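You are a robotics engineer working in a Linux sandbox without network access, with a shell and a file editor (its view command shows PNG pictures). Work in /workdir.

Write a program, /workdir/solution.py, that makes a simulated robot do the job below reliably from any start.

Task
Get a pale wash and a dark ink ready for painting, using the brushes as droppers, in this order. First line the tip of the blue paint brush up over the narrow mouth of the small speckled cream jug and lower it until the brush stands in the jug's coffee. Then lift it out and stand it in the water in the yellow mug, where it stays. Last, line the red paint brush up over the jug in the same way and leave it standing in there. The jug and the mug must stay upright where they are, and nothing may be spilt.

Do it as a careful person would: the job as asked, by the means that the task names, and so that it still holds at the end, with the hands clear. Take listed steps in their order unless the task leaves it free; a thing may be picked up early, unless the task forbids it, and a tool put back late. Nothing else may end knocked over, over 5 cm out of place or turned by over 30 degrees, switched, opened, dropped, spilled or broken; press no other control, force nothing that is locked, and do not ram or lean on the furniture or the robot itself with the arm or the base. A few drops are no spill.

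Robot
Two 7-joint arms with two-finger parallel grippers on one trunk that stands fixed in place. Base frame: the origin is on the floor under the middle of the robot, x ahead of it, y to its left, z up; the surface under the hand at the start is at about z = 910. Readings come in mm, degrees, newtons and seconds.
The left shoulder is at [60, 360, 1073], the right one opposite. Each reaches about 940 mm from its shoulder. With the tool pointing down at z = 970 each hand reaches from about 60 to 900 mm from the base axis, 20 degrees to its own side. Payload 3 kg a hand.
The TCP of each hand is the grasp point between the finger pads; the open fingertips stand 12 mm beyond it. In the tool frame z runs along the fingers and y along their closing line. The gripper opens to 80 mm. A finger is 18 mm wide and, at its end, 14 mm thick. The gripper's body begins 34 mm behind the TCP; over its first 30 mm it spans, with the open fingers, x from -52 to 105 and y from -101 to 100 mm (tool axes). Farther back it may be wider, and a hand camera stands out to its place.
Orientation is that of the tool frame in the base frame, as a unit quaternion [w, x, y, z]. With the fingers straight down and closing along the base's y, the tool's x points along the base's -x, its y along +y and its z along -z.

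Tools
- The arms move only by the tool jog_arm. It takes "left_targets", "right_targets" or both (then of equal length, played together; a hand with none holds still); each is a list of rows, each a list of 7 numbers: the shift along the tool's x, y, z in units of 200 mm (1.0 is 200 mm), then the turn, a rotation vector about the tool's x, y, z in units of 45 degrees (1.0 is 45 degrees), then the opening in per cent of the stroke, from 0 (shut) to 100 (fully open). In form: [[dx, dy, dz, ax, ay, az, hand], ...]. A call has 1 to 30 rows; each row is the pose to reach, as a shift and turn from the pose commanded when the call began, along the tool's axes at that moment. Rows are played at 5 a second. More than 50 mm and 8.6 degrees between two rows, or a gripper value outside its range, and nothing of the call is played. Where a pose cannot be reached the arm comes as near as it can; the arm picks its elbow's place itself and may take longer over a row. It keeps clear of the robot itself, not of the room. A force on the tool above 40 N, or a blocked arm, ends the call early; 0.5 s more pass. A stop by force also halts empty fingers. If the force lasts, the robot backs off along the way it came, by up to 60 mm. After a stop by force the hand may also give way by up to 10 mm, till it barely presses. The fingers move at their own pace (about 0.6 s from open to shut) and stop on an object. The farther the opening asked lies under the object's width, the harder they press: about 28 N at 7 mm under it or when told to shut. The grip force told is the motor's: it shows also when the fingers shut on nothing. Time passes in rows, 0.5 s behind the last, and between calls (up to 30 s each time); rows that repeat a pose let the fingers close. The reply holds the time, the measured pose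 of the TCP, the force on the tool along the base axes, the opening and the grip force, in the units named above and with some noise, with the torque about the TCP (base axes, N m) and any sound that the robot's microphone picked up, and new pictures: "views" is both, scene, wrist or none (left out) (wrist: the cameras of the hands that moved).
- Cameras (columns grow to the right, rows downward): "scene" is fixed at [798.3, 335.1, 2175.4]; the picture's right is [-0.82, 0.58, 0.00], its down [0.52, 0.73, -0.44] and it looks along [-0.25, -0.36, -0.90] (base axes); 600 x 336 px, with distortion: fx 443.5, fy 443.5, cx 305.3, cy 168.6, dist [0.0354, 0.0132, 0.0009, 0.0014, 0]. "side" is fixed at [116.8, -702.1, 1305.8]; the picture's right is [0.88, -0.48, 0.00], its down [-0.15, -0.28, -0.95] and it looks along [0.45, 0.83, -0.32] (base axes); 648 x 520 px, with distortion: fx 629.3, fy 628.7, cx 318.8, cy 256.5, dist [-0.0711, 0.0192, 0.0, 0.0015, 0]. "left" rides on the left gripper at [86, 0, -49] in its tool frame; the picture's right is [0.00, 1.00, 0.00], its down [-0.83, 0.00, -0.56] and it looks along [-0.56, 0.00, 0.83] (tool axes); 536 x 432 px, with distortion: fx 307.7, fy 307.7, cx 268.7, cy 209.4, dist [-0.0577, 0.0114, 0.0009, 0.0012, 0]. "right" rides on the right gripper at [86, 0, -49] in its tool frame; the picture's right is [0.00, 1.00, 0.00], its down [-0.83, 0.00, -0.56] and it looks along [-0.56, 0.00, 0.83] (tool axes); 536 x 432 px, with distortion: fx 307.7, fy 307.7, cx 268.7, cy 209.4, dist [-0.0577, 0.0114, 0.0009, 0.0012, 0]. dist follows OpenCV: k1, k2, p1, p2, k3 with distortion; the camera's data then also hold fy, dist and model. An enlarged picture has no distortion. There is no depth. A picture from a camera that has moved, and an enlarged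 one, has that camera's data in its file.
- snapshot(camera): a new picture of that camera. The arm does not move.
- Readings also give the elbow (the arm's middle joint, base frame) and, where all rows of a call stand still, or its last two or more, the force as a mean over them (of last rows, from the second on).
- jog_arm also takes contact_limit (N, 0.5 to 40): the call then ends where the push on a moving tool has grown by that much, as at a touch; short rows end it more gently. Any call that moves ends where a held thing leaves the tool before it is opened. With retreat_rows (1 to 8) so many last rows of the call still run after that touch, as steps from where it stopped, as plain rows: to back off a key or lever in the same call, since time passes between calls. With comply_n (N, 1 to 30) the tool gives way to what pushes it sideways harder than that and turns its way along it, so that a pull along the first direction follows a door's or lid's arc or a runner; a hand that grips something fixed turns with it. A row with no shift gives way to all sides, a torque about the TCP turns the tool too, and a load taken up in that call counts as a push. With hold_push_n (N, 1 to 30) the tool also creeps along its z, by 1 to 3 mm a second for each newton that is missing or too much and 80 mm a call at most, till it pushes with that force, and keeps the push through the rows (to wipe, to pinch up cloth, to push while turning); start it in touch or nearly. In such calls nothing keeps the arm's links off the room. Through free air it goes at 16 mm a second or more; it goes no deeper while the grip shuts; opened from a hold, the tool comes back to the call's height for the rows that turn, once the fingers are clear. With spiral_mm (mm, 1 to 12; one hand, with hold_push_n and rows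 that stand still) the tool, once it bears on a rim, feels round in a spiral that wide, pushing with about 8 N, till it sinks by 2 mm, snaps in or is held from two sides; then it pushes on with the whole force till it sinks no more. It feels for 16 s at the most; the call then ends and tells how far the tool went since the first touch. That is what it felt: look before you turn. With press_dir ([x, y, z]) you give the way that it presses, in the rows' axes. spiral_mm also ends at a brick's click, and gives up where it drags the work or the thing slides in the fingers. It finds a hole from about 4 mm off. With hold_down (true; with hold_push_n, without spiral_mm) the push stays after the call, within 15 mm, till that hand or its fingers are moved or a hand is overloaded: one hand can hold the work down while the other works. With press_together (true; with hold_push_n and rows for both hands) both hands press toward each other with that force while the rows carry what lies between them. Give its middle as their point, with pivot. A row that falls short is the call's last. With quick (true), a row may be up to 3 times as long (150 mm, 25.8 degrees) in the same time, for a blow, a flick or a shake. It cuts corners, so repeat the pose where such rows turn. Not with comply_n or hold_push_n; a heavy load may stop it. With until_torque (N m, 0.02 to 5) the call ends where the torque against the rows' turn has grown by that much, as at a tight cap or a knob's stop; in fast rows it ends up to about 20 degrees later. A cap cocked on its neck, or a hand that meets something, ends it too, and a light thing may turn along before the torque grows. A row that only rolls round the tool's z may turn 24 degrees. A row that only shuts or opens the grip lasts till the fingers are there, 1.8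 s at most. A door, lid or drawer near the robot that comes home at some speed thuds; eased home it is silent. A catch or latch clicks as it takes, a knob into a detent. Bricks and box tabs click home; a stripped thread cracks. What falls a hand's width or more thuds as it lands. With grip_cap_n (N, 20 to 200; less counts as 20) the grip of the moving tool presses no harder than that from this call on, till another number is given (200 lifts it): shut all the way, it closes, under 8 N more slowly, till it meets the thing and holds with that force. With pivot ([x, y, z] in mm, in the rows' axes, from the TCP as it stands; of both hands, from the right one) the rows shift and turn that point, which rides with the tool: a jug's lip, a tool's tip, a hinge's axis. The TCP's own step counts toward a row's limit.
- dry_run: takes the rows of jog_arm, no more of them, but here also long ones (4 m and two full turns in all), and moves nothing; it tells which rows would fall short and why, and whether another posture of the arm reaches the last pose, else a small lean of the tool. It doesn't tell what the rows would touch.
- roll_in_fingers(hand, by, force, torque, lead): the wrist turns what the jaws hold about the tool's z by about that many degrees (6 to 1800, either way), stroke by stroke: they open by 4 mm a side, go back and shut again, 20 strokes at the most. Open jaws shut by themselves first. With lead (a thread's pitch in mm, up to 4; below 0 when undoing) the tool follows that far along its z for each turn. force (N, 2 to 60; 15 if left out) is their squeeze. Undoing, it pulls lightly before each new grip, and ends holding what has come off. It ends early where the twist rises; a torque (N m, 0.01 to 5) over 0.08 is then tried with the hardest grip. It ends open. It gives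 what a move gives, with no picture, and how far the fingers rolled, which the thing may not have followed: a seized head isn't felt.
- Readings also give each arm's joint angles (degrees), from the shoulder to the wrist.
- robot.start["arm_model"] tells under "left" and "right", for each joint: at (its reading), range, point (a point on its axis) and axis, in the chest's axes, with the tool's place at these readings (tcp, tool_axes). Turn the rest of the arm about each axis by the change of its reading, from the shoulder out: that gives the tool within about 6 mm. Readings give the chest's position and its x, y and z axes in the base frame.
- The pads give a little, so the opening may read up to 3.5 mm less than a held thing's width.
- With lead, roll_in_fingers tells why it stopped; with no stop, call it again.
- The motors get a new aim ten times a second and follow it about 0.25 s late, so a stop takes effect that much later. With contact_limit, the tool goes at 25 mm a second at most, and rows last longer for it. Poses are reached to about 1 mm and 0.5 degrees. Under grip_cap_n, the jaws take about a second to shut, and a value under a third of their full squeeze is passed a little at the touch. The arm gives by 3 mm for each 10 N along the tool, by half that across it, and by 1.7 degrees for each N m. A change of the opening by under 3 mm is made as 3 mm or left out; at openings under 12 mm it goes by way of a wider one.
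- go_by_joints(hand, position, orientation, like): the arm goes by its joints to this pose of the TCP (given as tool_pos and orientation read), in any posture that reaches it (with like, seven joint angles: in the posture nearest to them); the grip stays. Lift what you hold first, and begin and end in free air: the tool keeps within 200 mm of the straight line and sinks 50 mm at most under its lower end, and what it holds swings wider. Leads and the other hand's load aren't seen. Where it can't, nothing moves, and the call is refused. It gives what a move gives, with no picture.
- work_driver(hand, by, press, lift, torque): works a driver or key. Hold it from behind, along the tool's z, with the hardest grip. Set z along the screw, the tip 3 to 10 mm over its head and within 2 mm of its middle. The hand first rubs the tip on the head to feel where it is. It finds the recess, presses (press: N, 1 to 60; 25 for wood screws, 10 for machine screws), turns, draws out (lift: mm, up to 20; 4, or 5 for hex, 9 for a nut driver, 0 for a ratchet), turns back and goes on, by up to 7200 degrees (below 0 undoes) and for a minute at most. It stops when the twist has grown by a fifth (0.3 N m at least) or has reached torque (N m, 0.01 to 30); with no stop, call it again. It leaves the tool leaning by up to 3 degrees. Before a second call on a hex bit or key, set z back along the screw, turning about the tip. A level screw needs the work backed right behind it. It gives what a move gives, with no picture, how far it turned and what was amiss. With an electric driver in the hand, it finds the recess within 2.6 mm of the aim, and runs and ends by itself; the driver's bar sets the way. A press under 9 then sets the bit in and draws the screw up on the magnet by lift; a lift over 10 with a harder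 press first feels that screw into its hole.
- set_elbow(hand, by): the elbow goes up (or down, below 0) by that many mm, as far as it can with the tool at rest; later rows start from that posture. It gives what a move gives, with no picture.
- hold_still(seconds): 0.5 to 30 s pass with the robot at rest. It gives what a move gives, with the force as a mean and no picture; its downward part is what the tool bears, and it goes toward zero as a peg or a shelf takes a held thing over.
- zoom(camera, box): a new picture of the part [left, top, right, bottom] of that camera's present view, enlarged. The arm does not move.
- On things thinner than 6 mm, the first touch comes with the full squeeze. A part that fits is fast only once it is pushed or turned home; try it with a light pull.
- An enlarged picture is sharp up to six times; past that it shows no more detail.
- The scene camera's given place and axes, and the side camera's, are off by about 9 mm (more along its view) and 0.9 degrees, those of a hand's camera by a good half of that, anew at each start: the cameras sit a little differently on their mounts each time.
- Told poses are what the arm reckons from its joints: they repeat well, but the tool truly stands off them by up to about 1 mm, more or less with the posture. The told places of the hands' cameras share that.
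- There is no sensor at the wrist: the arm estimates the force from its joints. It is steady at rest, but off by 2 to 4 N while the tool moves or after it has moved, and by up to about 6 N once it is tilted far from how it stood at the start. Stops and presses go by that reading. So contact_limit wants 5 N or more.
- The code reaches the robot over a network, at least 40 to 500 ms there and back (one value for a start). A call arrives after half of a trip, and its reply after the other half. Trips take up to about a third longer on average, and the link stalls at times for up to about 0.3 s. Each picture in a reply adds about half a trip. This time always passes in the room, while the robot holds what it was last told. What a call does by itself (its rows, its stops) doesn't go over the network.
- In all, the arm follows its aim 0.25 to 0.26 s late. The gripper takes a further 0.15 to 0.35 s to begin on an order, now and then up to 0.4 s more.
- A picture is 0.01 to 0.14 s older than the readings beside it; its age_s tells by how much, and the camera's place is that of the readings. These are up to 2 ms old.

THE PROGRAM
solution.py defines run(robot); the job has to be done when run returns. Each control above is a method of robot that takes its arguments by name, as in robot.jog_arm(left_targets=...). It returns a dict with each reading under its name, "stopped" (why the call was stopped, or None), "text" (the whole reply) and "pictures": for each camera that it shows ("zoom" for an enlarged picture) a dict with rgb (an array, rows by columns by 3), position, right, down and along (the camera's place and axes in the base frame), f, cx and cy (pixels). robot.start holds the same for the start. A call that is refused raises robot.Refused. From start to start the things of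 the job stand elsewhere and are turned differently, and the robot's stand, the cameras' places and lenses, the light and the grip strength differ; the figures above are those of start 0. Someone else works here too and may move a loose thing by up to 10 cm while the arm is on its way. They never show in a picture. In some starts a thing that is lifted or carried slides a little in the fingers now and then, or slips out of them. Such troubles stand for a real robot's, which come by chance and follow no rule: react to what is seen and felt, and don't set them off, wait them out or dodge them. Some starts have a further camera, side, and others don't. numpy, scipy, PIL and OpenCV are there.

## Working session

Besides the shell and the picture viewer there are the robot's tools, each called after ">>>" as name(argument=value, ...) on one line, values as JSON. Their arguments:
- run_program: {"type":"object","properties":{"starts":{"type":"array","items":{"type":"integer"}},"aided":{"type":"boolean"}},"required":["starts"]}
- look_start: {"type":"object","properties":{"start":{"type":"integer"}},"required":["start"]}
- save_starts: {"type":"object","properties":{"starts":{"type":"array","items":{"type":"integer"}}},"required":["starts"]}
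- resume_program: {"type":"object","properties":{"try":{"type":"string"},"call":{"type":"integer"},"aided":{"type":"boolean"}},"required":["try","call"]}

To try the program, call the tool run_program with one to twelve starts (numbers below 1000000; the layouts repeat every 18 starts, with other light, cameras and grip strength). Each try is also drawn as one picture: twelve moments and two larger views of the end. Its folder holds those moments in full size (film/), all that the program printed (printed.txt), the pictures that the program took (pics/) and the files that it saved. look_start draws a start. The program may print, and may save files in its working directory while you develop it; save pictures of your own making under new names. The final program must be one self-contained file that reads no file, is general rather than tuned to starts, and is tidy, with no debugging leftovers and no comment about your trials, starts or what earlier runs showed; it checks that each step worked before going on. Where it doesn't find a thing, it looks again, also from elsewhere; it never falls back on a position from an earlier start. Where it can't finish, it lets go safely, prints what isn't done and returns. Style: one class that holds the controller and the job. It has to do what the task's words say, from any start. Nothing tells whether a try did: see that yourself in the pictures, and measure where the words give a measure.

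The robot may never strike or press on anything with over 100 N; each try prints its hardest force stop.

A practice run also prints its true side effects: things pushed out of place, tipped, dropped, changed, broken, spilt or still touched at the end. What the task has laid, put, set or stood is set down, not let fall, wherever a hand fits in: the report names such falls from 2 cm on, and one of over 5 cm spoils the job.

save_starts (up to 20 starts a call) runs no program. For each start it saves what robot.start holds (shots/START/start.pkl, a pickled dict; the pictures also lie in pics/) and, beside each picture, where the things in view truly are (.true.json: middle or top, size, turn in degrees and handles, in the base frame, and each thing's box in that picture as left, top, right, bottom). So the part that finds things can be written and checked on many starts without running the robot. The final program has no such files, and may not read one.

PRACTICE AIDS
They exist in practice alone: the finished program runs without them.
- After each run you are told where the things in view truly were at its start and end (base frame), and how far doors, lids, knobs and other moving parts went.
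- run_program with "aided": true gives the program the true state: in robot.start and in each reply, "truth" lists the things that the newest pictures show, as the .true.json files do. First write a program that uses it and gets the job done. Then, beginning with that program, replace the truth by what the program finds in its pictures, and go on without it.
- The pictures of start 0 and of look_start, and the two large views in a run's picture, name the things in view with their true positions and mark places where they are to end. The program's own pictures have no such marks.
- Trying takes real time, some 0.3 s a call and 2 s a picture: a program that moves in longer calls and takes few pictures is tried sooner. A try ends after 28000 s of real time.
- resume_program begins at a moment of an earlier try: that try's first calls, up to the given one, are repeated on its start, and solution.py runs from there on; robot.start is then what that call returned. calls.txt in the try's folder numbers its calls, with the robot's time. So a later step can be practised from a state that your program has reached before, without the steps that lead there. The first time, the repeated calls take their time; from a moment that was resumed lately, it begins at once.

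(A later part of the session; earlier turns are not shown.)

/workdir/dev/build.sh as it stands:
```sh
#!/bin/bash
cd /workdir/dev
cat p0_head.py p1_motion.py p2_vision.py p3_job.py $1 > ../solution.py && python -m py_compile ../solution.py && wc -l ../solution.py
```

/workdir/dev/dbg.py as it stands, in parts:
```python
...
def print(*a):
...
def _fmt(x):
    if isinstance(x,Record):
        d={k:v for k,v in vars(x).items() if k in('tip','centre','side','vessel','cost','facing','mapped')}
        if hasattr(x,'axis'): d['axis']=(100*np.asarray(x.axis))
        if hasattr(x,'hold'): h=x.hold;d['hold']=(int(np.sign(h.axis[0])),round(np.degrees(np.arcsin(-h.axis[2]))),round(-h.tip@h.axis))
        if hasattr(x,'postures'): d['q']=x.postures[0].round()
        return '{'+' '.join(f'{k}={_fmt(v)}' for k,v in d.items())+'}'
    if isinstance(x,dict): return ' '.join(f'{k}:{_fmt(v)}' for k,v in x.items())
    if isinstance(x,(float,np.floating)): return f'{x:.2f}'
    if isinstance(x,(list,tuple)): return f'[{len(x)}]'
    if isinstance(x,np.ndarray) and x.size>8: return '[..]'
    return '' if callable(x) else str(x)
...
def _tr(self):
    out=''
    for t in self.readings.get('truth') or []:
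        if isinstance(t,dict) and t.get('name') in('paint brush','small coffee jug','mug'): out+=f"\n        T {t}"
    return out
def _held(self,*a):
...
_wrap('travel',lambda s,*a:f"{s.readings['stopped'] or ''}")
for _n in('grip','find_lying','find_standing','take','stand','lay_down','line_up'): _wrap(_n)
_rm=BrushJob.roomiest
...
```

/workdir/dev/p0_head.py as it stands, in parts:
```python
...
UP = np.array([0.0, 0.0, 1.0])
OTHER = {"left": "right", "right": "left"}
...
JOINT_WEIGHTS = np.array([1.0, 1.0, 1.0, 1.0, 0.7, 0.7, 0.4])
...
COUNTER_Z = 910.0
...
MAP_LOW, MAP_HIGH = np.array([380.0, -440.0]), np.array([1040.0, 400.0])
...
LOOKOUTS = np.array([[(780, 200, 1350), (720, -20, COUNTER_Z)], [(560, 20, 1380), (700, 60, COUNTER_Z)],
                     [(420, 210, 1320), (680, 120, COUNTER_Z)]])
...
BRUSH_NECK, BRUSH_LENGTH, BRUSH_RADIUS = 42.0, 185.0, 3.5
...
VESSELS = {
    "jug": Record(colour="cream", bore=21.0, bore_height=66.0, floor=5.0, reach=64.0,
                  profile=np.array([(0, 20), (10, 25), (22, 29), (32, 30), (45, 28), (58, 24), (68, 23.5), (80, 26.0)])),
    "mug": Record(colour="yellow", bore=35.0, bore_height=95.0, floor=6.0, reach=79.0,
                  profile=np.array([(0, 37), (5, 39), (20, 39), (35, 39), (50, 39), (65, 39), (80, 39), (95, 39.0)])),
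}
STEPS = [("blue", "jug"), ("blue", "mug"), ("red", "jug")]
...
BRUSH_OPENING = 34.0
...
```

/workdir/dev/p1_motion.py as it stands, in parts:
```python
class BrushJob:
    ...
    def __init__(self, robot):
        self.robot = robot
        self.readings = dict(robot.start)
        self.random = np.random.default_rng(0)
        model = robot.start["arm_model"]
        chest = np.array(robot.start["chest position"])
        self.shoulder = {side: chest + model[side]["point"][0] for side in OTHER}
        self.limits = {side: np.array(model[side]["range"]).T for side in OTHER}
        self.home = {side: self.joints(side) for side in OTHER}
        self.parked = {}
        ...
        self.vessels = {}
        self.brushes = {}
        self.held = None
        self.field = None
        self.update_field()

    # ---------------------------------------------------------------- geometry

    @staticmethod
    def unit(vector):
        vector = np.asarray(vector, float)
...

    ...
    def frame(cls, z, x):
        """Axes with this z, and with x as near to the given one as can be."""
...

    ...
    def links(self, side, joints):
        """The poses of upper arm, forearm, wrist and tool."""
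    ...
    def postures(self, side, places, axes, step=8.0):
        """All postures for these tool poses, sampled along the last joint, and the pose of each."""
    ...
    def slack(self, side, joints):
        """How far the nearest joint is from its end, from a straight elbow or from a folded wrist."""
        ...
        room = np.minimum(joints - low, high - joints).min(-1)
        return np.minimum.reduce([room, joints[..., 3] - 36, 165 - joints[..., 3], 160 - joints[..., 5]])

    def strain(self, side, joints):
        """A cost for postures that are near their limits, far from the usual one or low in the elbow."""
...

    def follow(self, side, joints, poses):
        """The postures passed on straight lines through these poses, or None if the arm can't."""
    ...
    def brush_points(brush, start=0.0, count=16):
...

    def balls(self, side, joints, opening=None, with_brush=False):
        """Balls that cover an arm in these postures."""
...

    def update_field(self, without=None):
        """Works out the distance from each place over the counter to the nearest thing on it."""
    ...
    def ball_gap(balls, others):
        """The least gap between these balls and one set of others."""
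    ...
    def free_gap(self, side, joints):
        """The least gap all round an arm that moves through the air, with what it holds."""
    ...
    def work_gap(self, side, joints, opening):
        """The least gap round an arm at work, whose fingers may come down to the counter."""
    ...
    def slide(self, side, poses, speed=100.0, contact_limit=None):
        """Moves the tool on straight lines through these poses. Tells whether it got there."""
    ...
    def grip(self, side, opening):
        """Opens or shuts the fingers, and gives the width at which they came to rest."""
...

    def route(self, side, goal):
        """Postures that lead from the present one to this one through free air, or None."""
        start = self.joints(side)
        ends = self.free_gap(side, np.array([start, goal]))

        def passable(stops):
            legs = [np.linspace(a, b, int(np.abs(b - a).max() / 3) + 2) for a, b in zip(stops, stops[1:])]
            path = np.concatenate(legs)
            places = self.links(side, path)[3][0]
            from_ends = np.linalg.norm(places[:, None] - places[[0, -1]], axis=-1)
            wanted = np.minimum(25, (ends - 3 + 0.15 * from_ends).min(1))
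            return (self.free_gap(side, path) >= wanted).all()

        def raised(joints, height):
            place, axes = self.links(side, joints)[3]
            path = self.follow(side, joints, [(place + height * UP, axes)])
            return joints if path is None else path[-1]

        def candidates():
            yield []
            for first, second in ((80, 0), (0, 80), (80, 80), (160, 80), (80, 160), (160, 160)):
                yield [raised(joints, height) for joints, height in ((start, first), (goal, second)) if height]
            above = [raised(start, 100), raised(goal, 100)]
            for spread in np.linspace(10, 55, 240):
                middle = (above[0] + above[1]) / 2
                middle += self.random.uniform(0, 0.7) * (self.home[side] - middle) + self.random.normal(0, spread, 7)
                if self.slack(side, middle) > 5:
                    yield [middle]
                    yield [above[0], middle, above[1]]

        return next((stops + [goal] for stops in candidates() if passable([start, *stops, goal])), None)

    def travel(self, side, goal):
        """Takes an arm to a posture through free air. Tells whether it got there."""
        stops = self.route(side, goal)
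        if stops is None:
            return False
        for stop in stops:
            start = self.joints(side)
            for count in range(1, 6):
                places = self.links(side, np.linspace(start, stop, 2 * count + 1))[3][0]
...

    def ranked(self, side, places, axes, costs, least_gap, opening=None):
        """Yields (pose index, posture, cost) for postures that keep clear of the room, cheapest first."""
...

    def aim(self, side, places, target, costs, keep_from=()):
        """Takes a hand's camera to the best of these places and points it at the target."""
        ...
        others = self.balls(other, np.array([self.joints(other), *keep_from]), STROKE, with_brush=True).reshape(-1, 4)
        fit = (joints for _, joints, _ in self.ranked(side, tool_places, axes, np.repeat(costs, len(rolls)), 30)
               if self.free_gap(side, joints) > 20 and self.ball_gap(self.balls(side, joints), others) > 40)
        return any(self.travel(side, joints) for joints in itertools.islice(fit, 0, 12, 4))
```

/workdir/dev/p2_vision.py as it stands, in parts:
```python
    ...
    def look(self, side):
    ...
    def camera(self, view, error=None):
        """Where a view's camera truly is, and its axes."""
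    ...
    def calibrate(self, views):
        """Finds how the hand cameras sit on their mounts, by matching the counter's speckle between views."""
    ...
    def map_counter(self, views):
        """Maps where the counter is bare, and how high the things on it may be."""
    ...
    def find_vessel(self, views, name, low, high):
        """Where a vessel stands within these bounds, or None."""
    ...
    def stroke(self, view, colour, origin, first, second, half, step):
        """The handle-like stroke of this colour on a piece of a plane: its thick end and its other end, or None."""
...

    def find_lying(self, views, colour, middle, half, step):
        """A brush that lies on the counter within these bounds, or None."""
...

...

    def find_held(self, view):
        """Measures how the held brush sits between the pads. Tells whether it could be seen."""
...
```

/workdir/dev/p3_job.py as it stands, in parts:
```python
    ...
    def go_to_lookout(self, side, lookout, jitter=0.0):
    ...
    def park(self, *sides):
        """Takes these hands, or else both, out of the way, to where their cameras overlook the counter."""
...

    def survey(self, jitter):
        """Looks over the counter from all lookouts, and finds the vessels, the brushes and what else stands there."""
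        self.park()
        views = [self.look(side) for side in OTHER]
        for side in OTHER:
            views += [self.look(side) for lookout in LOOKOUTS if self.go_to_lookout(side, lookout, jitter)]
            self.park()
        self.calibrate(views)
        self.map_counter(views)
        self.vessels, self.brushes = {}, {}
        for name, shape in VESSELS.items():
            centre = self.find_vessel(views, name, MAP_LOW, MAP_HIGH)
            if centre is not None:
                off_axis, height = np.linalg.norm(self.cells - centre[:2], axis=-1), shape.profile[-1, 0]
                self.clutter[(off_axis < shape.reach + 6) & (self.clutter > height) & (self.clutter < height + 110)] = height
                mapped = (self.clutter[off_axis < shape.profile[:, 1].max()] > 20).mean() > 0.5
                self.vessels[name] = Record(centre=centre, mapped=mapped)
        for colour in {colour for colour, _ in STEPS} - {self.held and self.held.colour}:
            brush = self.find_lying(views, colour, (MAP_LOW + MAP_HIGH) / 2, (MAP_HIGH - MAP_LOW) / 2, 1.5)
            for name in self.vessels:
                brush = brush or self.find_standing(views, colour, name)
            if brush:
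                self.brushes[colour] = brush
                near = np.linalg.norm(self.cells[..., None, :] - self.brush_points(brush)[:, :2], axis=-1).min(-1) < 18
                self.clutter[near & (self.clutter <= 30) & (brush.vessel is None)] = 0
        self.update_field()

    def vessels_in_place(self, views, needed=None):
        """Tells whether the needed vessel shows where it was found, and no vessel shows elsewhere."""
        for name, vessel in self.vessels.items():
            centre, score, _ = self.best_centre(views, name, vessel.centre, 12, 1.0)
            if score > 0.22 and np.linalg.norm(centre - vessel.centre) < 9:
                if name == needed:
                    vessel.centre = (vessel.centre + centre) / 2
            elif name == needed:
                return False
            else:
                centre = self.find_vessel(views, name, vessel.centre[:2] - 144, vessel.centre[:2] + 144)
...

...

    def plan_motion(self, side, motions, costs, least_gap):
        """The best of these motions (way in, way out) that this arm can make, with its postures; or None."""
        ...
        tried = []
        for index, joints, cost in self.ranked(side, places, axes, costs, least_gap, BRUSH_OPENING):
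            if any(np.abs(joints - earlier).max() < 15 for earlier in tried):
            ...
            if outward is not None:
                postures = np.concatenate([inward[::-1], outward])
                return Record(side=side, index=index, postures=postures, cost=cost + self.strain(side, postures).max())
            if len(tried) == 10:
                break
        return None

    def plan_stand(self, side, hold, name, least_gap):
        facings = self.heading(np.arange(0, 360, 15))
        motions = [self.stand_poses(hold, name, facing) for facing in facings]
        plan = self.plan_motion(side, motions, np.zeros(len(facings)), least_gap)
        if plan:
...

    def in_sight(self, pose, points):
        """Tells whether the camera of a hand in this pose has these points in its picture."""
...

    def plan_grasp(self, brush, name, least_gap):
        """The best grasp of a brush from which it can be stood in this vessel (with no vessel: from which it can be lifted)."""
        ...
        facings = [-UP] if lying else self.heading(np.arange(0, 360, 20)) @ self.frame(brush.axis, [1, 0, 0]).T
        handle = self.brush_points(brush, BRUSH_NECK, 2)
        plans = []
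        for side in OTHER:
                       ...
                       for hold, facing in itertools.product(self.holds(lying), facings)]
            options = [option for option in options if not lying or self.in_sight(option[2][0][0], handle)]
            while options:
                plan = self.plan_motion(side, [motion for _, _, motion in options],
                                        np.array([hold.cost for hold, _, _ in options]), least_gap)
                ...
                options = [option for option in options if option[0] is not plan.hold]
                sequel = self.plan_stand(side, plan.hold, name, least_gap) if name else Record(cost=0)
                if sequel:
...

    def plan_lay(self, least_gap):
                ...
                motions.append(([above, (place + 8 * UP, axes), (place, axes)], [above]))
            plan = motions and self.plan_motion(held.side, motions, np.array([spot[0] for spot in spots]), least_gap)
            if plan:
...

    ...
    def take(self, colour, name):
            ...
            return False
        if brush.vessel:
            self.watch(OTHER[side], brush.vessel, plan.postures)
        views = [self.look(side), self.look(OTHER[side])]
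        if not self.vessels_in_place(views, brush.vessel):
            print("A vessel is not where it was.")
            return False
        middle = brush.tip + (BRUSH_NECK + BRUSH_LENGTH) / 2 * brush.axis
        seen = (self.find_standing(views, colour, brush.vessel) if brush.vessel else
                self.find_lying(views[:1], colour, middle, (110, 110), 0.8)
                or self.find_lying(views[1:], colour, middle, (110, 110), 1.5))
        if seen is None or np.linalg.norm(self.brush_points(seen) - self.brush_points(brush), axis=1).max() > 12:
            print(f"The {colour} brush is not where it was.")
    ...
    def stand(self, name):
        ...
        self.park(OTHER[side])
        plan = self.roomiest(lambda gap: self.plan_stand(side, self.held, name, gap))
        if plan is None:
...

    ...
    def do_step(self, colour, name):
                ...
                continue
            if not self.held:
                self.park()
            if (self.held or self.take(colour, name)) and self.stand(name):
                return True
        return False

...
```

View /tmp/a.png

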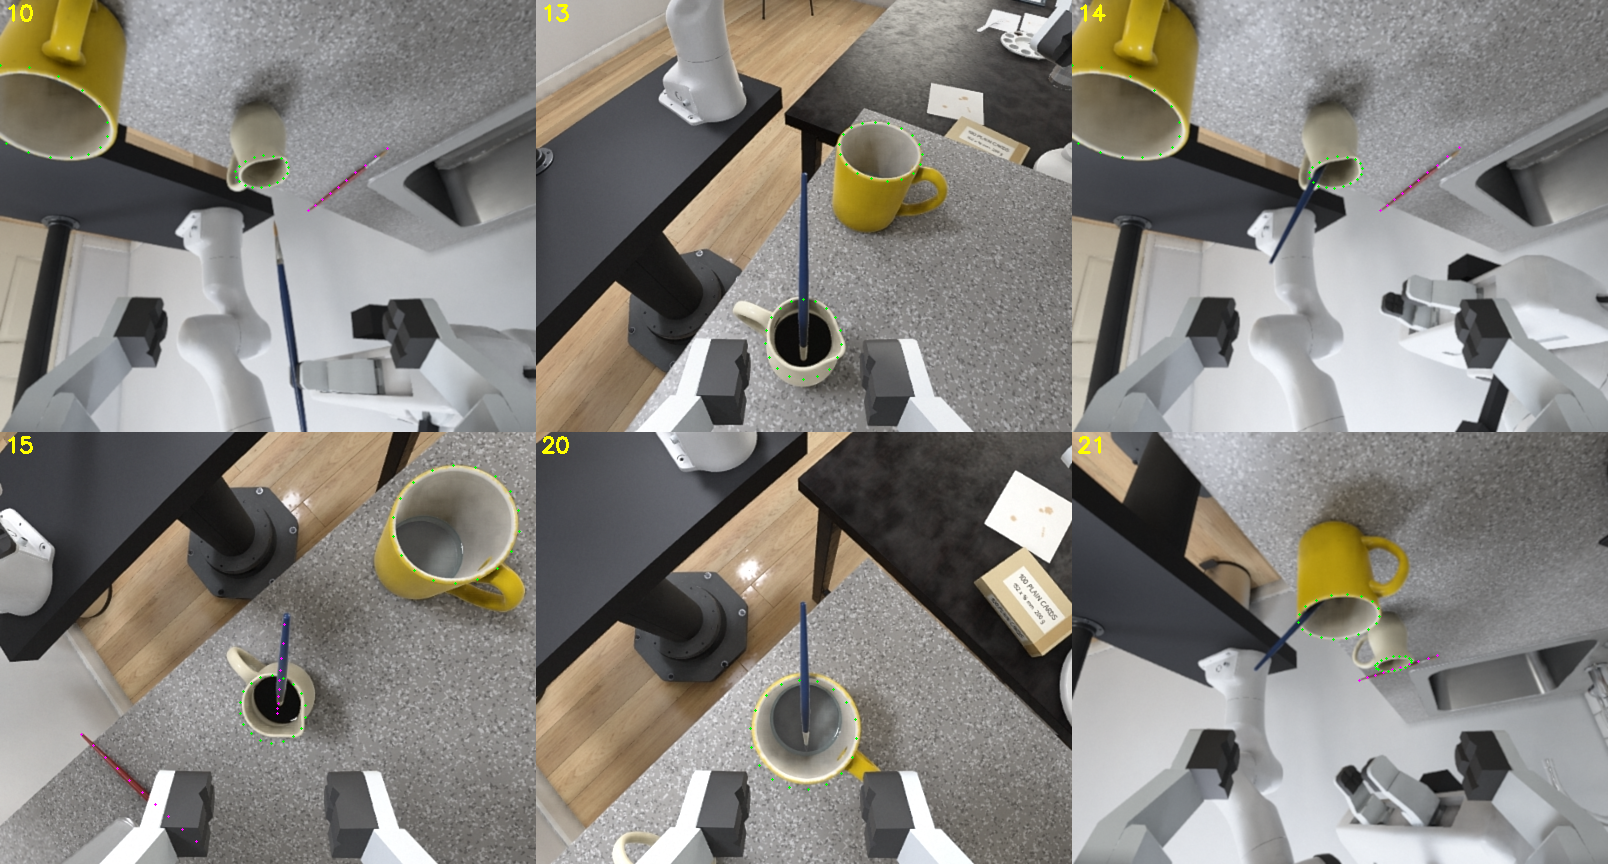

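```bash
cd /workdir/dev && python - <<'E'
s=open('p1_motion.py').read()
s=s.replace("""        return np.minimum.reduce([room, joints[..., 3] - 36, 165 - joints[..., 3], 160 - joints[..., 5]])""",
"""        return np.minimum.reduce([room, joints[..., 3] - 36, 160 - joints[..., 3], joints[..., 5] + 10, 160 - joints[..., 5]])""")
old=s[s.index("    def route("):s.index("    def travel(")]
new='''    def route(self, side, goal):
        """Postures that lead from the present one to this one through free air, or None."""
        ends = np.array([self.joints(side), goal])
        end_gaps, end_places = self.free_gap(side, ends), self.links(side, ends)[3][0]

        def passable(first, second):
            path = np.linspace(first, second, int(np.abs(second - first).max() / 3) + 2)
            from_ends = np.linalg.norm(self.links(side, path)[3][0][:, None] - end_places, axis=-1)
            return (self.free_gap(side, path) >= np.minimum(25, (end_gaps - 3 + 0.1 * from_ends).min(1))).all()

        def nearest(tree, joints):
            return min(tree, key=lambda branch: np.linalg.norm((branch[-1] - joints) * JOINT_WEIGHTS))

        def shortened(stops):
            if len(stops) == 1:
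                return []
            last = next(k for k in range(len(stops) - 1, 0, -1) if k == 1 or passable(stops[0], stops[k]))
            return [stops[last]] + shortened(stops[last:])

        if passable(*ends):
            return [goal]
        # Two trees of postures grow toward each other, first straight up and then ever more widely.
        trees = [[[end]] for end in ends]
        for count in range(900):
            tree, opposite = trees[count % 2], trees[1 - count % 2]
            if count < 6:
                place, axes = self.links(side, tree[-1][-1])[3]
                path = self.follow(side, tree[-1][-1], [(place + 50 * UP, axes)])
                wish = tree[-1][-1] if path is None else path[-1]
            else:
                wish = ends[0] + self.random.uniform() * (goal - ends[0]) + self.random.normal(0, 8 + count / 15, 7)
            branch = nearest(tree, wish)
            step = branch[-1] + (wish - branch[-1]) * 35 / max(np.linalg.norm(wish - branch[-1]), 35)
            if self.slack(side, step) > 3 and passable(branch[-1], step):
                tree.append(branch + [step])
                meeting = nearest(opposite, step)
                if passable(step, meeting[-1]):
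                    return shortened((tree[-1] + meeting[::-1])[::-1 if count % 2 else 1])
        return None

'''
s=s.replace(old,new)
old=s[s.index("    def ranked("):s.index("    def aim(")]
new='''    def ranked(self, side, start, places, axes, costs, least_gap, opening=None):
        """Yields (pose index, posture, cost) for postures that keep clear of the room, cheapest from the start first."""
        joints, index = self.postures(side, places, axes)
        total = costs[index] + self.strain(side, joints) + np.linalg.norm((joints - start) * JOINT_WEIGHTS, axis=-1) / 120
        order = np.argsort(total)[:5000]
        for first in range(0, len(order), 200):
            batch = order[first:first + 200]
            for choice in batch[self.work_gap(side, joints[batch], opening) >= least_gap]:
                yield index[choice], joints[choice], total[choice]

'''
s=s.replace(old,new)
s=s.replace("""        fit = (joints for _, joints, _ in self.ranked(side, tool_places, axes, np.repeat(costs, len(rolls)), 30)
               if self.free_gap""","""        ranked = self.ranked(side, self.joints(side), tool_places, axes, np.repeat(costs, len(rolls)), 30)
        fit = (joints for _, joints, _ in ranked
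               if self.free_gap""")
open('p1_motion.py','w').write(s)

s=open('p2_vision.py').read()
old=s[s.index("    def find_lying("):s.index("    def find_held(")]
new='''    def find_lying(self, views, colour):
        """A brush that at least two views show lying on the counter, or None."""
        origin, half = np.append((MAP_LOW + MAP_HIGH) / 2, COUNTER_Z + BRUSH_RADIUS), (MAP_HIGH - MAP_LOW) / 2
        strokes = [self.stroke(view, colour, origin, *np.eye(3)[:2], half, 1.5) for view in views]
        strokes = np.array([ends for ends in strokes if ends is not None
                            and abs(np.linalg.norm(ends[1] - ends[0]) - (BRUSH_LENGTH - BRUSH_NECK)) < 14]).reshape(-1, 2, 3)
        alike = np.linalg.norm(strokes[:, None] - strokes, axis=-1).max(-1) < 15
        if alike.sum(1).max(initial=0) < 2:
            return None
        neck, end = strokes[alike[alike.sum(1).argmax()]].mean(0)
        axis = self.unit(end - neck)
        return Record(tip=neck - BRUSH_NECK * axis, axis=axis, vessel=None)

    def still_lies(self, view, colour):
        """Tells whether this view shows a brush where it was found, in line and at one end at least."""
        brush = self.brushes[colour]
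        expected = self.brush_points(brush, BRUSH_NECK, 2)
        ends = self.stroke(view, colour, expected.mean(0), *np.eye(3)[:2], (110, 110), 1.0)
        return (ends is not None and np.linalg.norm(np.cross(ends - brush.tip, brush.axis), axis=1).max() < 8
                and np.linalg.norm(ends[:, None] - expected, axis=-1).min() < 13)

    def find_standing(self, views, colour, name):
        """A brush that stands in this vessel, from views of at least two sides, or None."""
        shape, centre = VESSELS[name], self.vessels[name].centre
        heights = np.array([shape.floor, shape.profile[-1, 0], 150.0])
        middle = centre + 120 * UP
        # Each view gives a plane that the brush lies in: a line at each of the three heights.
        normals, offsets = [], []
        for view in views:
            place, _ = self.camera(view)
            axes = self.frame(middle - place, UP)
            ends = self.stroke(view, colour, middle, axes[:, 0], axes[:, 1], (110, 120), 1.0)
            if ends is not None:
                normal = self.unit(np.cross(ends[0] - place, ends[1] - place))
                normals.append(normal[:2])
                offsets.append(normal @ (place - centre) - normal[2] * heights)
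        normals, offsets = np.array(normals), np.array(offsets)
        groups = []
        for pair in map(list, itertools.combinations(range(len(normals)), 2)):
            if np.linalg.svd(normals[pair])[1][-1] > 0.22:
                spots = np.linalg.solve(normals[pair], offsets[pair])
                if (np.linalg.norm(spots, axis=0) < [48, shape.profile[-1, 1] + 7, 130]).all():
                    groups.append(np.abs(normals @ spots - offsets).max(1) < 7)
        group = max(groups, key=np.sum, default=None)
        if group is None or 2 * group.sum() < len(normals):
            return None
        low, _, high = np.linalg.lstsq(normals[group], offsets[group], rcond=None)[0].T
        return Record(tip=centre + [*low, shape.floor], axis=self.unit([*(high - low), np.ptp(heights)]), vessel=name)

'''
open('p2_vision.py','w').write(s.replace(old,new))

s=open('p3_job.py').read()
old=s[s.index("    def survey("):s.index("    def vessels_in_place(")]
new='''    def survey(self, jitter):
        """Looks over the counter with the empty hands, and finds the vessels, the brushes and what else stands there."""
        empty = [OTHER[self.held.side]] if self.held else list(OTHER)
        self.park(*empty)
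        views = [self.look(side) for side in OTHER]
        for side in empty:
            views += [self.look(side) for lookout in LOOKOUTS if self.go_to_lookout(side, lookout, jitter)]
            self.park(side)
        if not self.held:
            self.calibrate(views)
            self.map_counter(views)
        earlier, self.vessels, self.brushes = self.vessels, {}, {}
        for name, shape in VESSELS.items():
            centre = self.find_vessel(views, name, MAP_LOW, MAP_HIGH)
            if centre is None:
                print(f"The {name} is not to be seen.")
                continue
            if self.held and name in earlier and np.linalg.norm(centre - earlier[name].centre) > 9:
                self.clutter[np.linalg.norm(self.cells - earlier[name].centre[:2], axis=-1) < shape.reach + 6] = 0
            off_axis, height = np.linalg.norm(self.cells - centre[:2], axis=-1), shape.profile[-1, 0]
            self.clutter[(off_axis < shape.reach + 6) & (self.clutter > height) & (self.clutter < height + 110)] = height
            mapped = (self.clutter[off_axis < shape.profile[:, 1].max()] > 20).mean() > 0.5
            self.vessels[name] = Record(centre=centre, mapped=mapped)
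        for colour in {colour for colour, _ in STEPS} - {self.held and self.held.colour}:
            brush = self.find_lying(views, colour)
            if brush:
                near = np.linalg.norm(self.cells[..., None, :] - self.brush_points(brush)[:, :2], axis=-1).min(-1) < 18
                self.clutter[near & (self.clutter <= 30)] = 0
            for name in self.vessels:
                brush = brush or self.find_standing(views, colour, name)
            if brush:
                self.brushes[colour] = brush
            else:
                print(f"The {colour} brush is not to be seen.")
        self.update_field()

'''
s=s.replace(old,new)
s=s.replace("def plan_motion(self, side, motions, costs, least_gap):","def plan_motion(self, side, start, motions, costs, least_gap):")
s=s.replace("in self.ranked(side, places, axes, costs, least_gap, BRUSH_OPENING):","in self.ranked(side, start, places, axes, costs, least_gap, BRUSH_OPENING):")
s=s.replace("def plan_stand(self, side, hold, name, least_gap):","def plan_stand(self, side, start, hold, name, least_gap):")
s=s.replace("plan = self.plan_motion(side, motions, np.zeros(len(facings)), least_gap)","plan = self.plan_motion(side, start, motions, np.zeros(len(facings)), least_gap)")
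s=s.replace(s[s.index("    def in_sight("):s.index("    def plan_grasp(")],"")
s=s.replace("        handle = self.brush_points(brush, BRUSH_NECK, 2)\n","")
s=s.replace("            options = [option for option in options if not lying or self.in_sight(option[2][0][0], handle)]\n","")
s=s.replace("plan = self.plan_motion(side, [motion for _, _, motion in options],","plan = self.plan_motion(side, self.joints(side), [motion for _, _, motion in options],")
s=s.replace("self.plan_stand(side, plan.hold, name, least_gap) if name","self.plan_stand(side, plan.postures[-1], plan.hold, name, least_gap) if name")
s=s.replace("self.plan_motion(held.side, motions, np.array([spot[0] for spot in spots]), least_gap)","self.plan_motion(held.side, self.joints(held.side), motions,\n                                                np.array([spot[0] for spot in spots]), least_gap)")
s=s.replace("self.plan_stand(side, self.held, name, gap))","self.plan_stand(side, self.joints(side), self.held, name, gap))")
s=s.replace("""                postures = np.concatenate([inward[::-1], outward])
                return Record(side=side, index=index, postures=postures, cost=cost + self.strain(side, postures).max())""",
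"""                postures = np.concatenate([inward[::-1], outward])
                crowding = 120 - self.ball_gap(self.balls(side, postures), self.balls(OTHER[side], self.joints(OTHER[side]))).min()
                cost += self.strain(side, postures).max() + max(crowding, 0) / 40
                return Record(side=side, index=index, postures=postures, cost=cost)""")
old=s[s.index("        middle = brush.tip + (BRUSH_NECK + BRUSH_LENGTH) / 2 * brush.axis\n        seen"):s.index("        if seen is None or")]
new='''        if brush.vessel:
            seen = self.find_standing(views, colour, brush.vessel)
        else:
            seen = brush if any(self.still_lies(view, colour) for view in views) else None
'''
s=s.replace(old,new)
s=s.replace('''        self.held = None
        self.grip(side, BRUSH_OPENING)
        self.slide(side, way_out, speed=60)
        brush = self.find_standing([self.look(side), self.look(OTHER[side])], colour, name)
        self.brushes[colour] = brush or Record(tip=self.vessels[name].centre, axis=UP, vessel=None)
        self.update_field()
        return brush is not None
''','''        self.held, self.set_down = None, (colour, name)
        self.grip(side, BRUSH_OPENING)
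        self.slide(side, way_out, speed=60)
        brush = self.find_standing([self.look(side), self.look(OTHER[side])], colour, name)
        self.brushes[colour] = brush or Record(tip=self.vessels[name].centre, axis=self.unit(2 * UP + plan.facing), vessel=None)
        self.update_field()
        return brush is not None
''')
s=s.replace('''            if not self.held:
                self.park()
''','''            if not self.held:
                if self.set_down == (colour, name) == (colour, self.brushes[colour].vessel):
                    return True
                self.park()
''')
open('p3_job.py','w').write(s)
s=open('p1_motion.py').read()
s=s.replace("        self.held = None\n        self.field","        self.held = None\n        self.set_down = None\n        self.field")
open('p1_motion.py','w').write(s)
s=open('dbg.py').read()
s=s.replace("""d['hold']=(int(np.sign(h.axis[0])),round(np.degrees(np.arcsin(-h.axis[2]))),round(-h.tip@h.axis))""","""d['hold']=str((int(np.sign(h.axis[0])),round(np.degrees(np.arcsin(-h.axis[2]))),round(-h.tip@h.axis)))""")
s=s.replace("'find_lying','find_standing'","'still_lies','find_standing'")
s=s.replace("""out+=f"\\n        T {t}\"""","""out+=f" T{t['centre']}" if t['name']=='paint brush' and t['centre'][2]>1020 else ''""")
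open('dbg.py','w').write(s)
E
./build.sh dbg.py
```

```text
1160 ../solution.py
```

>>> run_program(starts=[1,2,3,4,5,6], aided=true)

```text
start 1: the program ran to its end; ended at 358 s after 206 calls; force stops 0; side effects: none; picture: runs/006_start1/film.png
truly, at the start (base frame, mm): paint brush middle [506.0, -35.0, 913.0], turned -89.0 degrees; small coffee jug middle [645.0, 91.0, 950.0], turned -160.0 degrees; mug middle [652.0, 238.0, 957.0], turned -174.0 degrees; paint brush middle [845.0, 37.0, 913.0], turned 17.0 degrees; kettle lid middle [886.0, 194.0, 1125.0], turned to -0.0 degrees (shut 0.0, open 82.0)
truly, at the end (base frame, mm): paint brush middle [673.0, 262.0, 992.0], turned 88.0 degrees; small coffee jug middle [645.0, 91.0, 950.0], turned -160.0 degrees; mug middle [652.0, 238.0, 957.0], turned -174.0 degrees; paint brush middle [736.0, -45.0, 913.0], turned 0.0 degrees; kettle lid middle [886.0, 194.0, 1125.0], turned to -0.0 degrees (shut 0.0, open 82.0); tap spout middle [920.0, -486.0, 1182.0], turned to 0.0 degrees (shut 0.0, open 60.0)
truly, parts that move: kettle lid turns from 0 (shut) to 82 (open) degrees: -0 at the start, -0 to -0 on the way, -0 at the end; tap spout turns from 0 (shut) to 60 (open) degrees: 0 at the start, 0 to 0 on the way, 0 at the end; kettle switch turns from 0 (shut) to 14 (open) degrees: 0 at the start, 0 to 0 on the way, 0 at the end; top sink unit drawer slides from 0 (shut) to 475 (open) mm: 0 at the start, 0 to 0 on the way, 0 at the end; second sink unit drawer slides from 0 (shut) to 475 (open) mm: 0 at the start, 0 to 0 on the way, 0 at the end; desk fan vanes turns from 0 (shut) to 180 (open) degrees: 0 at the start, 0 to 0 on the way, 0 at the end
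The blue brush stands in the jug.
The blue brush stands in the mug.
Not done: standing the red brush in the jug.

start 2: the program ran to its end; ended at 444 s after 193 calls; force stops 0; side effects: none; picture: runs/006_start2/film.png
truly, at the start (base frame, mm): paint brush middle [797.0, -35.0, 913.0], turned 93.0 degrees; small coffee jug middle [689.0, -19.0, 950.0], turned -94.0 degrees; mug middle [680.0, 180.0, 957.0], turned -52.0 degrees; paint brush middle [658.0, -232.0, 914.0], turned -129.0 degrees; kettle lid middle [936.0, 144.0, 1125.0], turned to -0.0 degrees (shut 0.0, open 82.0)
truly, at the end (base frame, mm): paint brush middle [671.0, 215.0, 992.0], turned 87.0 degrees; small coffee jug middle [689.0, -19.0, 950.0], turned -94.0 degrees; mug middle [680.0, 180.0, 957.0], turned -52.0 degrees; paint brush middle [691.0, 23.0, 996.0], turned 97.0 degrees; kettle lid middle [936.0, 144.0, 1125.0], turned to -0.0 degrees (shut 0.0, open 82.0)
truly, parts that move: kettle lid turns from 0 (shut) to 82 (open) degrees: -0 at the start, -0 to -0 on the way, -0 at the end; kettle switch turns from 0 (shut) to 14 (open) degrees: 0 at the start, 0 to 0 on the way, 0 at the end; top sink unit drawer slides from 0 (shut) to 475 (open) mm: 0 at the start, 0 to 0 on the way, 0 at the end; second sink unit drawer slides from 0 (shut) to 475 (open) mm: 0 at the start, 0 to 0 on the way, 0 at the end; third sink unit drawer slides from 0 (shut) to 475 (open) mm: 0 at the start, 0 to 0 on the way, 0 at the end; desk fan vanes turns from 0 (shut) to 180 (open) degrees: 0 at the start, 0 to 0 on the way, 0 at the end; tap spout turns from 0 (shut) to 60 (open) degrees: 0 at the start, 0 to 0 on the way, 0 at the end
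The blue brush stands in the jug.
The blue brush stands in the mug.
The fingers missed the red brush.
The red brush stands in the jug.

start 3: the program ran to its end; ended at 208 s after 109 calls; force stops 0; side effects: none; picture: runs/006_start3/film.png
truly, at the start (base frame, mm): paint brush middle [560.0, -99.0, 913.0], turned 164.0 degrees; small coffee jug middle [564.0, 74.0, 950.0], turned 33.0 degrees; mug middle [616.0, 228.0, 957.0], turned 59.0 degrees; paint brush middle [725.0, -225.0, 914.0], turned -53.0 degrees; kettle lid middle [886.0, 144.0, 1125.0], turned to -0.0 degrees (shut 0.0, open 82.0); kettle switch middle [812.0, 62.0, 948.0], turned to 0.0 degrees (shut 0.0, open 14.0); kettle middle [895.0, 117.0, 1024.0], turned -70.0 degrees
truly, at the end (base frame, mm): paint brush middle [603.0, 234.0, 992.0], turned 107.0 degrees; small coffee jug middle [564.0, 74.0, 950.0], turned 33.0 degrees; mug middle [616.0, 228.0, 957.0], turned 59.0 degrees; paint brush middle [536.0, 82.0, 998.0], turned 135.0 degrees; kettle lid middle [886.0, 144.0, 1125.0], turned to -0.0 degrees (shut 0.0, open 82.0); tap spout middle [920.0, -536.0, 1182.0], turned to 0.0 degrees (shut 0.0, open 60.0)
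truly, parts that move: kettle lid turns from 0 (shut) to 82 (open) degrees: -0 at the start, -0 to -0 on the way, -0 at the end; kettle switch turns from 0 (shut) to 14 (open) degrees: 0 at the start, 0 to 0 on the way, 0 at the end; tap spout turns from 0 (shut) to 60 (open) degrees: 0 at the start, 0 to 0 on the way, 0 at the end; top sink unit drawer slides from 0 (shut) to 475 (open) mm: 0 at the start, 0 to 0 on the way, 0 at the end; second sink unit drawer slides from 0 (shut) to 475 (open) mm: 0 at the start, 0 to 0 on the way, 0 at the end; desk fan vanes turns from 0 (shut) to 180 (open) degrees: 0 at the start, 0 to 0 on the way, 0 at the end
The blue brush stands in the jug.
The blue brush stands in the mug.
The red brush stands in the jug.

start 4: the program ran to its end; ended at 203 s after 105 calls; force stops 0; side effects: none; picture: runs/006_start4/film.png
truly, at the start (base frame, mm): paint brush middle [640.0, 17.0, 913.0], turned 146.0 degrees; small coffee jug middle [482.0, 53.0, 950.0], turned -96.0 degrees; mug middle [683.0, 168.0, 957.0], turned -49.0 degrees; paint brush middle [596.0, -141.0, 913.0], turned -27.0 degrees; lid middle [930.0, -110.0, 999.0], turned -100.0 degrees; kettle lid middle [886.0, 144.0, 1125.0], turned to -0.0 degrees (shut 0.0, open 82.0); kettle switch middle [812.0, 62.0, 948.0], turned to 0.0 degrees (shut 0.0, open 14.0)
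truly, at the end (base frame, mm): paint brush middle [665.0, 203.0, 991.0], turned 105.0 degrees; small coffee jug middle [482.0, 53.0, 950.0], turned -96.0 degrees; mug middle [683.0, 168.0, 957.0], turned -49.0 degrees; paint brush middle [464.0, 79.0, 998.0], turned 151.0 degrees; kettle lid middle [886.0, 144.0, 1125.0], turned to -0.0 degrees (shut 0.0, open 82.0)
truly, parts that move: kettle lid turns from 0 (shut) to 82 (open) degrees: -0 at the start, -0 to -0 on the way, -0 at the end; kettle switch turns from 0 (shut) to 14 (open) degrees: 0 at the start, 0 to 0 on the way, 0 at the end; tap spout turns from 0 (shut) to 60 (open) degrees: 0 at the start, 0 to 0 on the way, 0 at the end; top sink unit drawer slides from 0 (shut) to 475 (open) mm: 0 at the start, 0 to 0 on the way, 0 at the end; second sink unit drawer slides from 0 (shut) to 475 (open) mm: 0 at the start, 0 to 0 on the way, 0 at the end; third sink unit drawer slides from 0 (shut) to 475 (open) mm: 0 at the start, 0 to 0 on the way, 0 at the end; desk fan vanes turns from 0 (shut) to 180 (open) degrees: 0 at the start, 0 to 0 on the way, 0 at the end
The blue brush stands in the jug.
The blue brush stands in the mug.
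The red brush stands in the jug.

start 5: the program ran to its end; ended at 191 s after 110 calls; force stops 0; side effects: brush blue is still touched; picture: runs/006_start5/film.png
truly, at the start (base frame, mm): paint brush middle [810.0, -153.0, 913.0], turned -60.0 degrees; small coffee jug middle [517.0, -47.0, 950.0], turned 125.0 degrees; mug middle [548.0, 202.0, 957.0], turned -110.0 degrees; paint brush middle [688.0, -172.0, 913.0], turned -64.0 degrees; kettle lid middle [886.0, 94.0, 1125.0], turned to -0.0 degrees (shut 0.0, open 82.0); kettle middle [895.0, 67.0, 1024.0], turned -70.0 degrees; desk fan vanes middle [853.0, 492.0, 1015.0], turned to 0.0 degrees (shut 0.0, open 180.0); kettle switch middle [812.0, 12.0, 948.0], turned to 0.0 degrees (shut 0.0, open 14.0); kettle base middle [884.0, 97.0, 921.0], turned -70.0 degrees
truly, at the end (base frame, mm): paint brush middle [598.0, -280.0, 1319.0], turned -119.0 degrees; small coffee jug middle [517.0, -47.0, 950.0], turned 125.0 degrees; mug middle [548.0, 202.0, 957.0], turned -110.0 degrees; paint brush middle [688.0, -172.0, 913.0], turned -64.0 degrees; kettle lid middle [886.0, 94.0, 1125.0], turned to -0.0 degrees (shut 0.0, open 82.0)
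truly, parts that move: kettle lid turns from 0 (shut) to 82 (open) degrees: -0 at the start, -0 to -0 on the way, -0 at the end; desk fan vanes turns from 0 (shut) to 180 (open) degrees: 0 at the start, 0 to 0 on the way, 0 at the end; kettle switch turns from 0 (shut) to 14 (open) degrees: 0 at the start, 0 to 0 on the way, 0 at the end; top sink unit drawer slides from 0 (shut) to 475 (open) mm: 0 at the start, 0 to 0 on the way, 0 at the end; second sink unit drawer slides from 0 (shut) to 475 (open) mm: 0 at the start, 0 to 0 on the way, 0 at the end; tap spout turns from 0 (shut) to 60 (open) degrees: 0 at the start, 0 to 0 on the way, 0 at the end
The red brush is not to be seen.
The red brush is not to be seen.
Not done: standing the blue brush in the jug.
Not done: standing the blue brush in the mug.
Not done: standing the red brush in the jug.

start 6: the program ran to its end; ended at 255 s after 137 calls; force stops 0; side effects: none; picture: runs/006_start6/film.png
truly, at the start (base frame, mm): paint brush middle [520.0, 187.0, 913.0], turned 103.0 degrees; small coffee jug middle [619.0, 22.0, 950.0], turned 172.0 degrees; mug middle [681.0, 128.0, 957.0], turned 5.0 degrees; paint brush middle [565.0, -263.0, 913.0], turned 166.0 degrees; kettle lid middle [886.0, 144.0, 1125.0], turned to -0.0 degrees (shut 0.0, open 82.0)
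truly, at the end (base frame, mm): paint brush middle [676.0, 145.0, 992.0], turned 59.0 degrees; small coffee jug middle [619.0, 22.0, 950.0], turned 172.0 degrees; mug middle [681.0, 128.0, 957.0], turned 5.0 degrees; paint brush middle [628.0, 42.0, 998.0], turned 107.0 degrees; kettle lid middle [886.0, 144.0, 1125.0], turned to -0.0 degrees (shut 0.0, open 82.0)
truly, parts that move: kettle lid turns from 0 (shut) to 82 (open) degrees: -0 at the start, -0 to -0 on the way, -0 at the end; tap spout turns from 0 (shut) to 60 (open) degrees: 0 at the start, 0 to 0 on the way, 0 at the end; kettle switch turns from 0 (shut) to 14 (open) degrees: 0 at the start, 0 to 0 on the way, 0 at the end; top sink unit drawer slides from 0 (shut) to 475 (open) mm: 0 at the start, 0 to 0 on the way, 0 at the end; second sink unit drawer slides from 0 (shut) to 475 (open) mm: 0 at the start, 0 to 0 on the way, 0 at the end; desk fan vanes turns from 0 (shut) to 180 (open) degrees: 0 at the start, 0 to 0 on the way, 0 at the end
The blue brush stands in the jug.
The blue brush stands in the mug.
The fingers missed the red brush.
The red brush stands in the jug.
```

```bash
cd /workdir && cat > dev/lg.sh <<'E'
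#!/bin/bash
# lg.sh run [pattern]
grep -v '   pic\|^[0-9]* travel.*True' /workdir/runs/$1/dbg.txt | grep -E "${2:-.}" | cut -c1-${3:-210}
E
chmod +x dev/lg.sh; echo ---5; dev/lg.sh 006_start5 'plan|REFUSED|STOP|False|##|lay|take|stand\(' | head -40; echo ---1; dev/lg.sh 006_start1 'plan|REFUSED|STOP|False|##|lay|take|stand\(' | head -70
```

```text
---5
plan none
plan gap 18.0 {side=right cost=5.70 facing=[-0. -0. -1.] hold=(1, -30, 100) q=[ 24.  45.  -5.  58. -27.  74. -92.]}
62 take(blue jug) -> True 
plan none
plan gap 18.0 {side=right cost=-2.70 q=[23. 39.  6. 66. 22. 92. 56.]}
REFUSED go_by_joints it found no way there; nothing moved
63 travel(right [23.5 38.6  5.9 65.7 21.6 92.2 56.3]) -> False 
63 lay_down() -> None 
63 stand(jug) -> False 
plan none
plan gap 18.0 {side=right cost=-2.67 q=[23. 39.  6. 66. 22. 92. 56.]}
REFUSED go_by_joints it found no way there; nothing moved
81 travel(right [23.5 38.6  5.9 65.7 21.6 92.2 56.3]) -> False 
81 lay_down() -> None 
81 stand(jug) -> False 
## The red brush is not to be seen.
plan none
plan gap 18.0 {side=right cost=-2.67 q=[23. 39.  6. 66. 22. 92. 56.]}
REFUSED go_by_joints it found no way there; nothing moved
98 travel(right [23.5 38.6  5.9 65.7 21.6 92.2 56.3]) -> False 
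98 lay_down() -> None 
98 stand(jug) -> False 
plan none
plan gap 18.0 {side=right cost=-2.67 q=[23. 39.  6. 66. 22. 92. 56.]}
REFUSED go_by_joints it found no way there; nothing moved
117 travel(right [23.5 38.6  5.9 65.7 21.6 92.2 56.3]) -> False 
117 lay_down() -> None 
117 stand(jug) -> False 
plan none
plan gap 18.0 {side=right cost=-2.67 q=[23. 39.  6. 66. 22. 92. 56.]}
REFUSED go_by_joints it found no way there; nothing moved
135 travel(right [23.5 38.6  5.9 65.7 21.6 92.2 56.3]) -> False 
135 lay_down() -> None 
135 stand(jug) -> False 
plan none
plan gap 18.0 {side=right cost=-2.67 q=[23. 39.  6. 66. 22. 92. 56.]}
REFUSED go_by_joints it found no way there; nothing moved
153 travel(right [23.5 38.6  5.9 65.7 21.6 92.2 56.3]) -> False 
153 lay_down() -> None 
153 stand(jug) -> False 
---1
plan gap 18.0 {side=right cost=4.48 facing=[-0. -0. -1.] hold=(1, 20, 120) q=[  6.  -5.  23. 130.  27.  48. -79.]}
52 take(blue jug) -> True 
plan gap 18.0 {side=right cost=2.26 facing=[0. 1. 0.] q=[14. 22. 16. 93. 76. 54. 74.]}
81 stand(jug) -> True 
## The blue brush stands in the jug.
plan gap 18.0 {side=left cost=4.96 facing=[ 0.2  0.9 -0.5] hold=(1, 30, 130) q=[ 21.  21.  15.  83. -35.  89. -58.]}
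112 take(blue mug) -> True 
plan gap 18.0 {side=left cost=1.84 facing=[0. 1. 0.] q=[ 12.  26.  22.  79. -60. 110. -60.]}
148 stand(mug) -> True 
## The blue brush stands in the mug.
plan none
plan gap 10.0 {side=left cost=11.89 facing=[-0. -0. -1.] hold=(1, -30, 60) q=[  28.   44.   -2.   64.  -25.   53. -123.]}
178 take(red jug) -> True 
plan none
plan gap 18.0 {side=left cost=-2.07 q=[  32.   37.   15.   75.  -39.   51. -117.]}
191 lay_down() -> None 
191 stand(jug) -> False 
plan gap 18.0 {side=right cost=5.58 facing=[-0. -0. -1.] hold=(1, 10, 120) q=[  17.   38.   -0.   65.    3.   87. -164.]}
244 take(red jug) -> True 
plan gap 18.0 {side=right cost=2.49 facing=[-0.3  1.   0. ] q=[ 3. 34. 27. 82. 71. 71. 70.]}
REFUSED go_by_joints it found no way there; nothing moved
244 travel(right [ 2.9 33.6 26.6 82.3 71.2 71.  69.8]) -> False 
244 stand(jug) -> False 
plan gap 18.0 {side=right cost=2.49 facing=[-0.3  1.   0. ] q=[ 3. 34. 27. 82. 71. 71. 70.]}
REFUSED go_by_joints it found no way there; nothing moved
261 travel(right [ 2.8 33.5 26.9 82.5 71.1 70.8 69.7]) -> False 
261 stand(jug) -> False 
plan gap 18.0 {side=right cost=2.65 facing=[-0.5  0.9  0. ] q=[11. 45. 16. 62. 67. 91. 74.]}
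REFUSED go_by_joints it found no way there; nothing moved
278 travel(right [10.9 45.1 16.4 61.6 67.3 91.4 74.3]) -> False 
278 stand(jug) -> False 
plan gap 18.0 {side=right cost=2.65 facing=[-0.5  0.9  0. ] q=[11. 45. 16. 61. 68. 92. 74.]}
REFUSED go_by_joints it found no way there; nothing moved
294 travel(right [11.3 45.2 15.9 61.4 67.6 91.5 74.3]) -> False 
294 stand(jug) -> False 
plan gap 18.0 {side=right cost=2.64 facing=[-0.5  0.9  0. ] q=[10. 45. 17. 62. 67. 91. 74.]}
REFUSED go_by_joints it found no way there; nothing moved
311 travel(right [10.4 44.9 17.1 62.1 66.9 91.1 74.2]) -> False 
311 stand(jug) -> False 
plan gap 18.0 {side=right cost=2.64 facing=[-0.5  0.9  0. ] q=[11. 45. 16. 62. 67. 91. 74.]}
REFUSED go_by_joints it found no way there; nothing moved
327 travel(right [10.9 45.1 16.4 61.6 67.3 91.4 74.3]) -> False 
327 stand(jug) -> False 
plan gap 18.0 {side=right cost=2.65 facing=[-0.5  0.9  0. ] q=[11. 45. 16. 61. 68. 92. 74.]}
REFUSED go_by_joints it found no way there; nothing moved
342 travel(right [11.3 45.2 15.9 61.4 67.6 91.5 74.3]) -> False 
342 stand(jug) -> False 
plan gap 18.0 {side=right cost=-3.65 q=[  26.   39.   -2.   63.    5.   87. -156.]}
355 lay_down() -> None 
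## Not done: standing the red brush in the jug.
```

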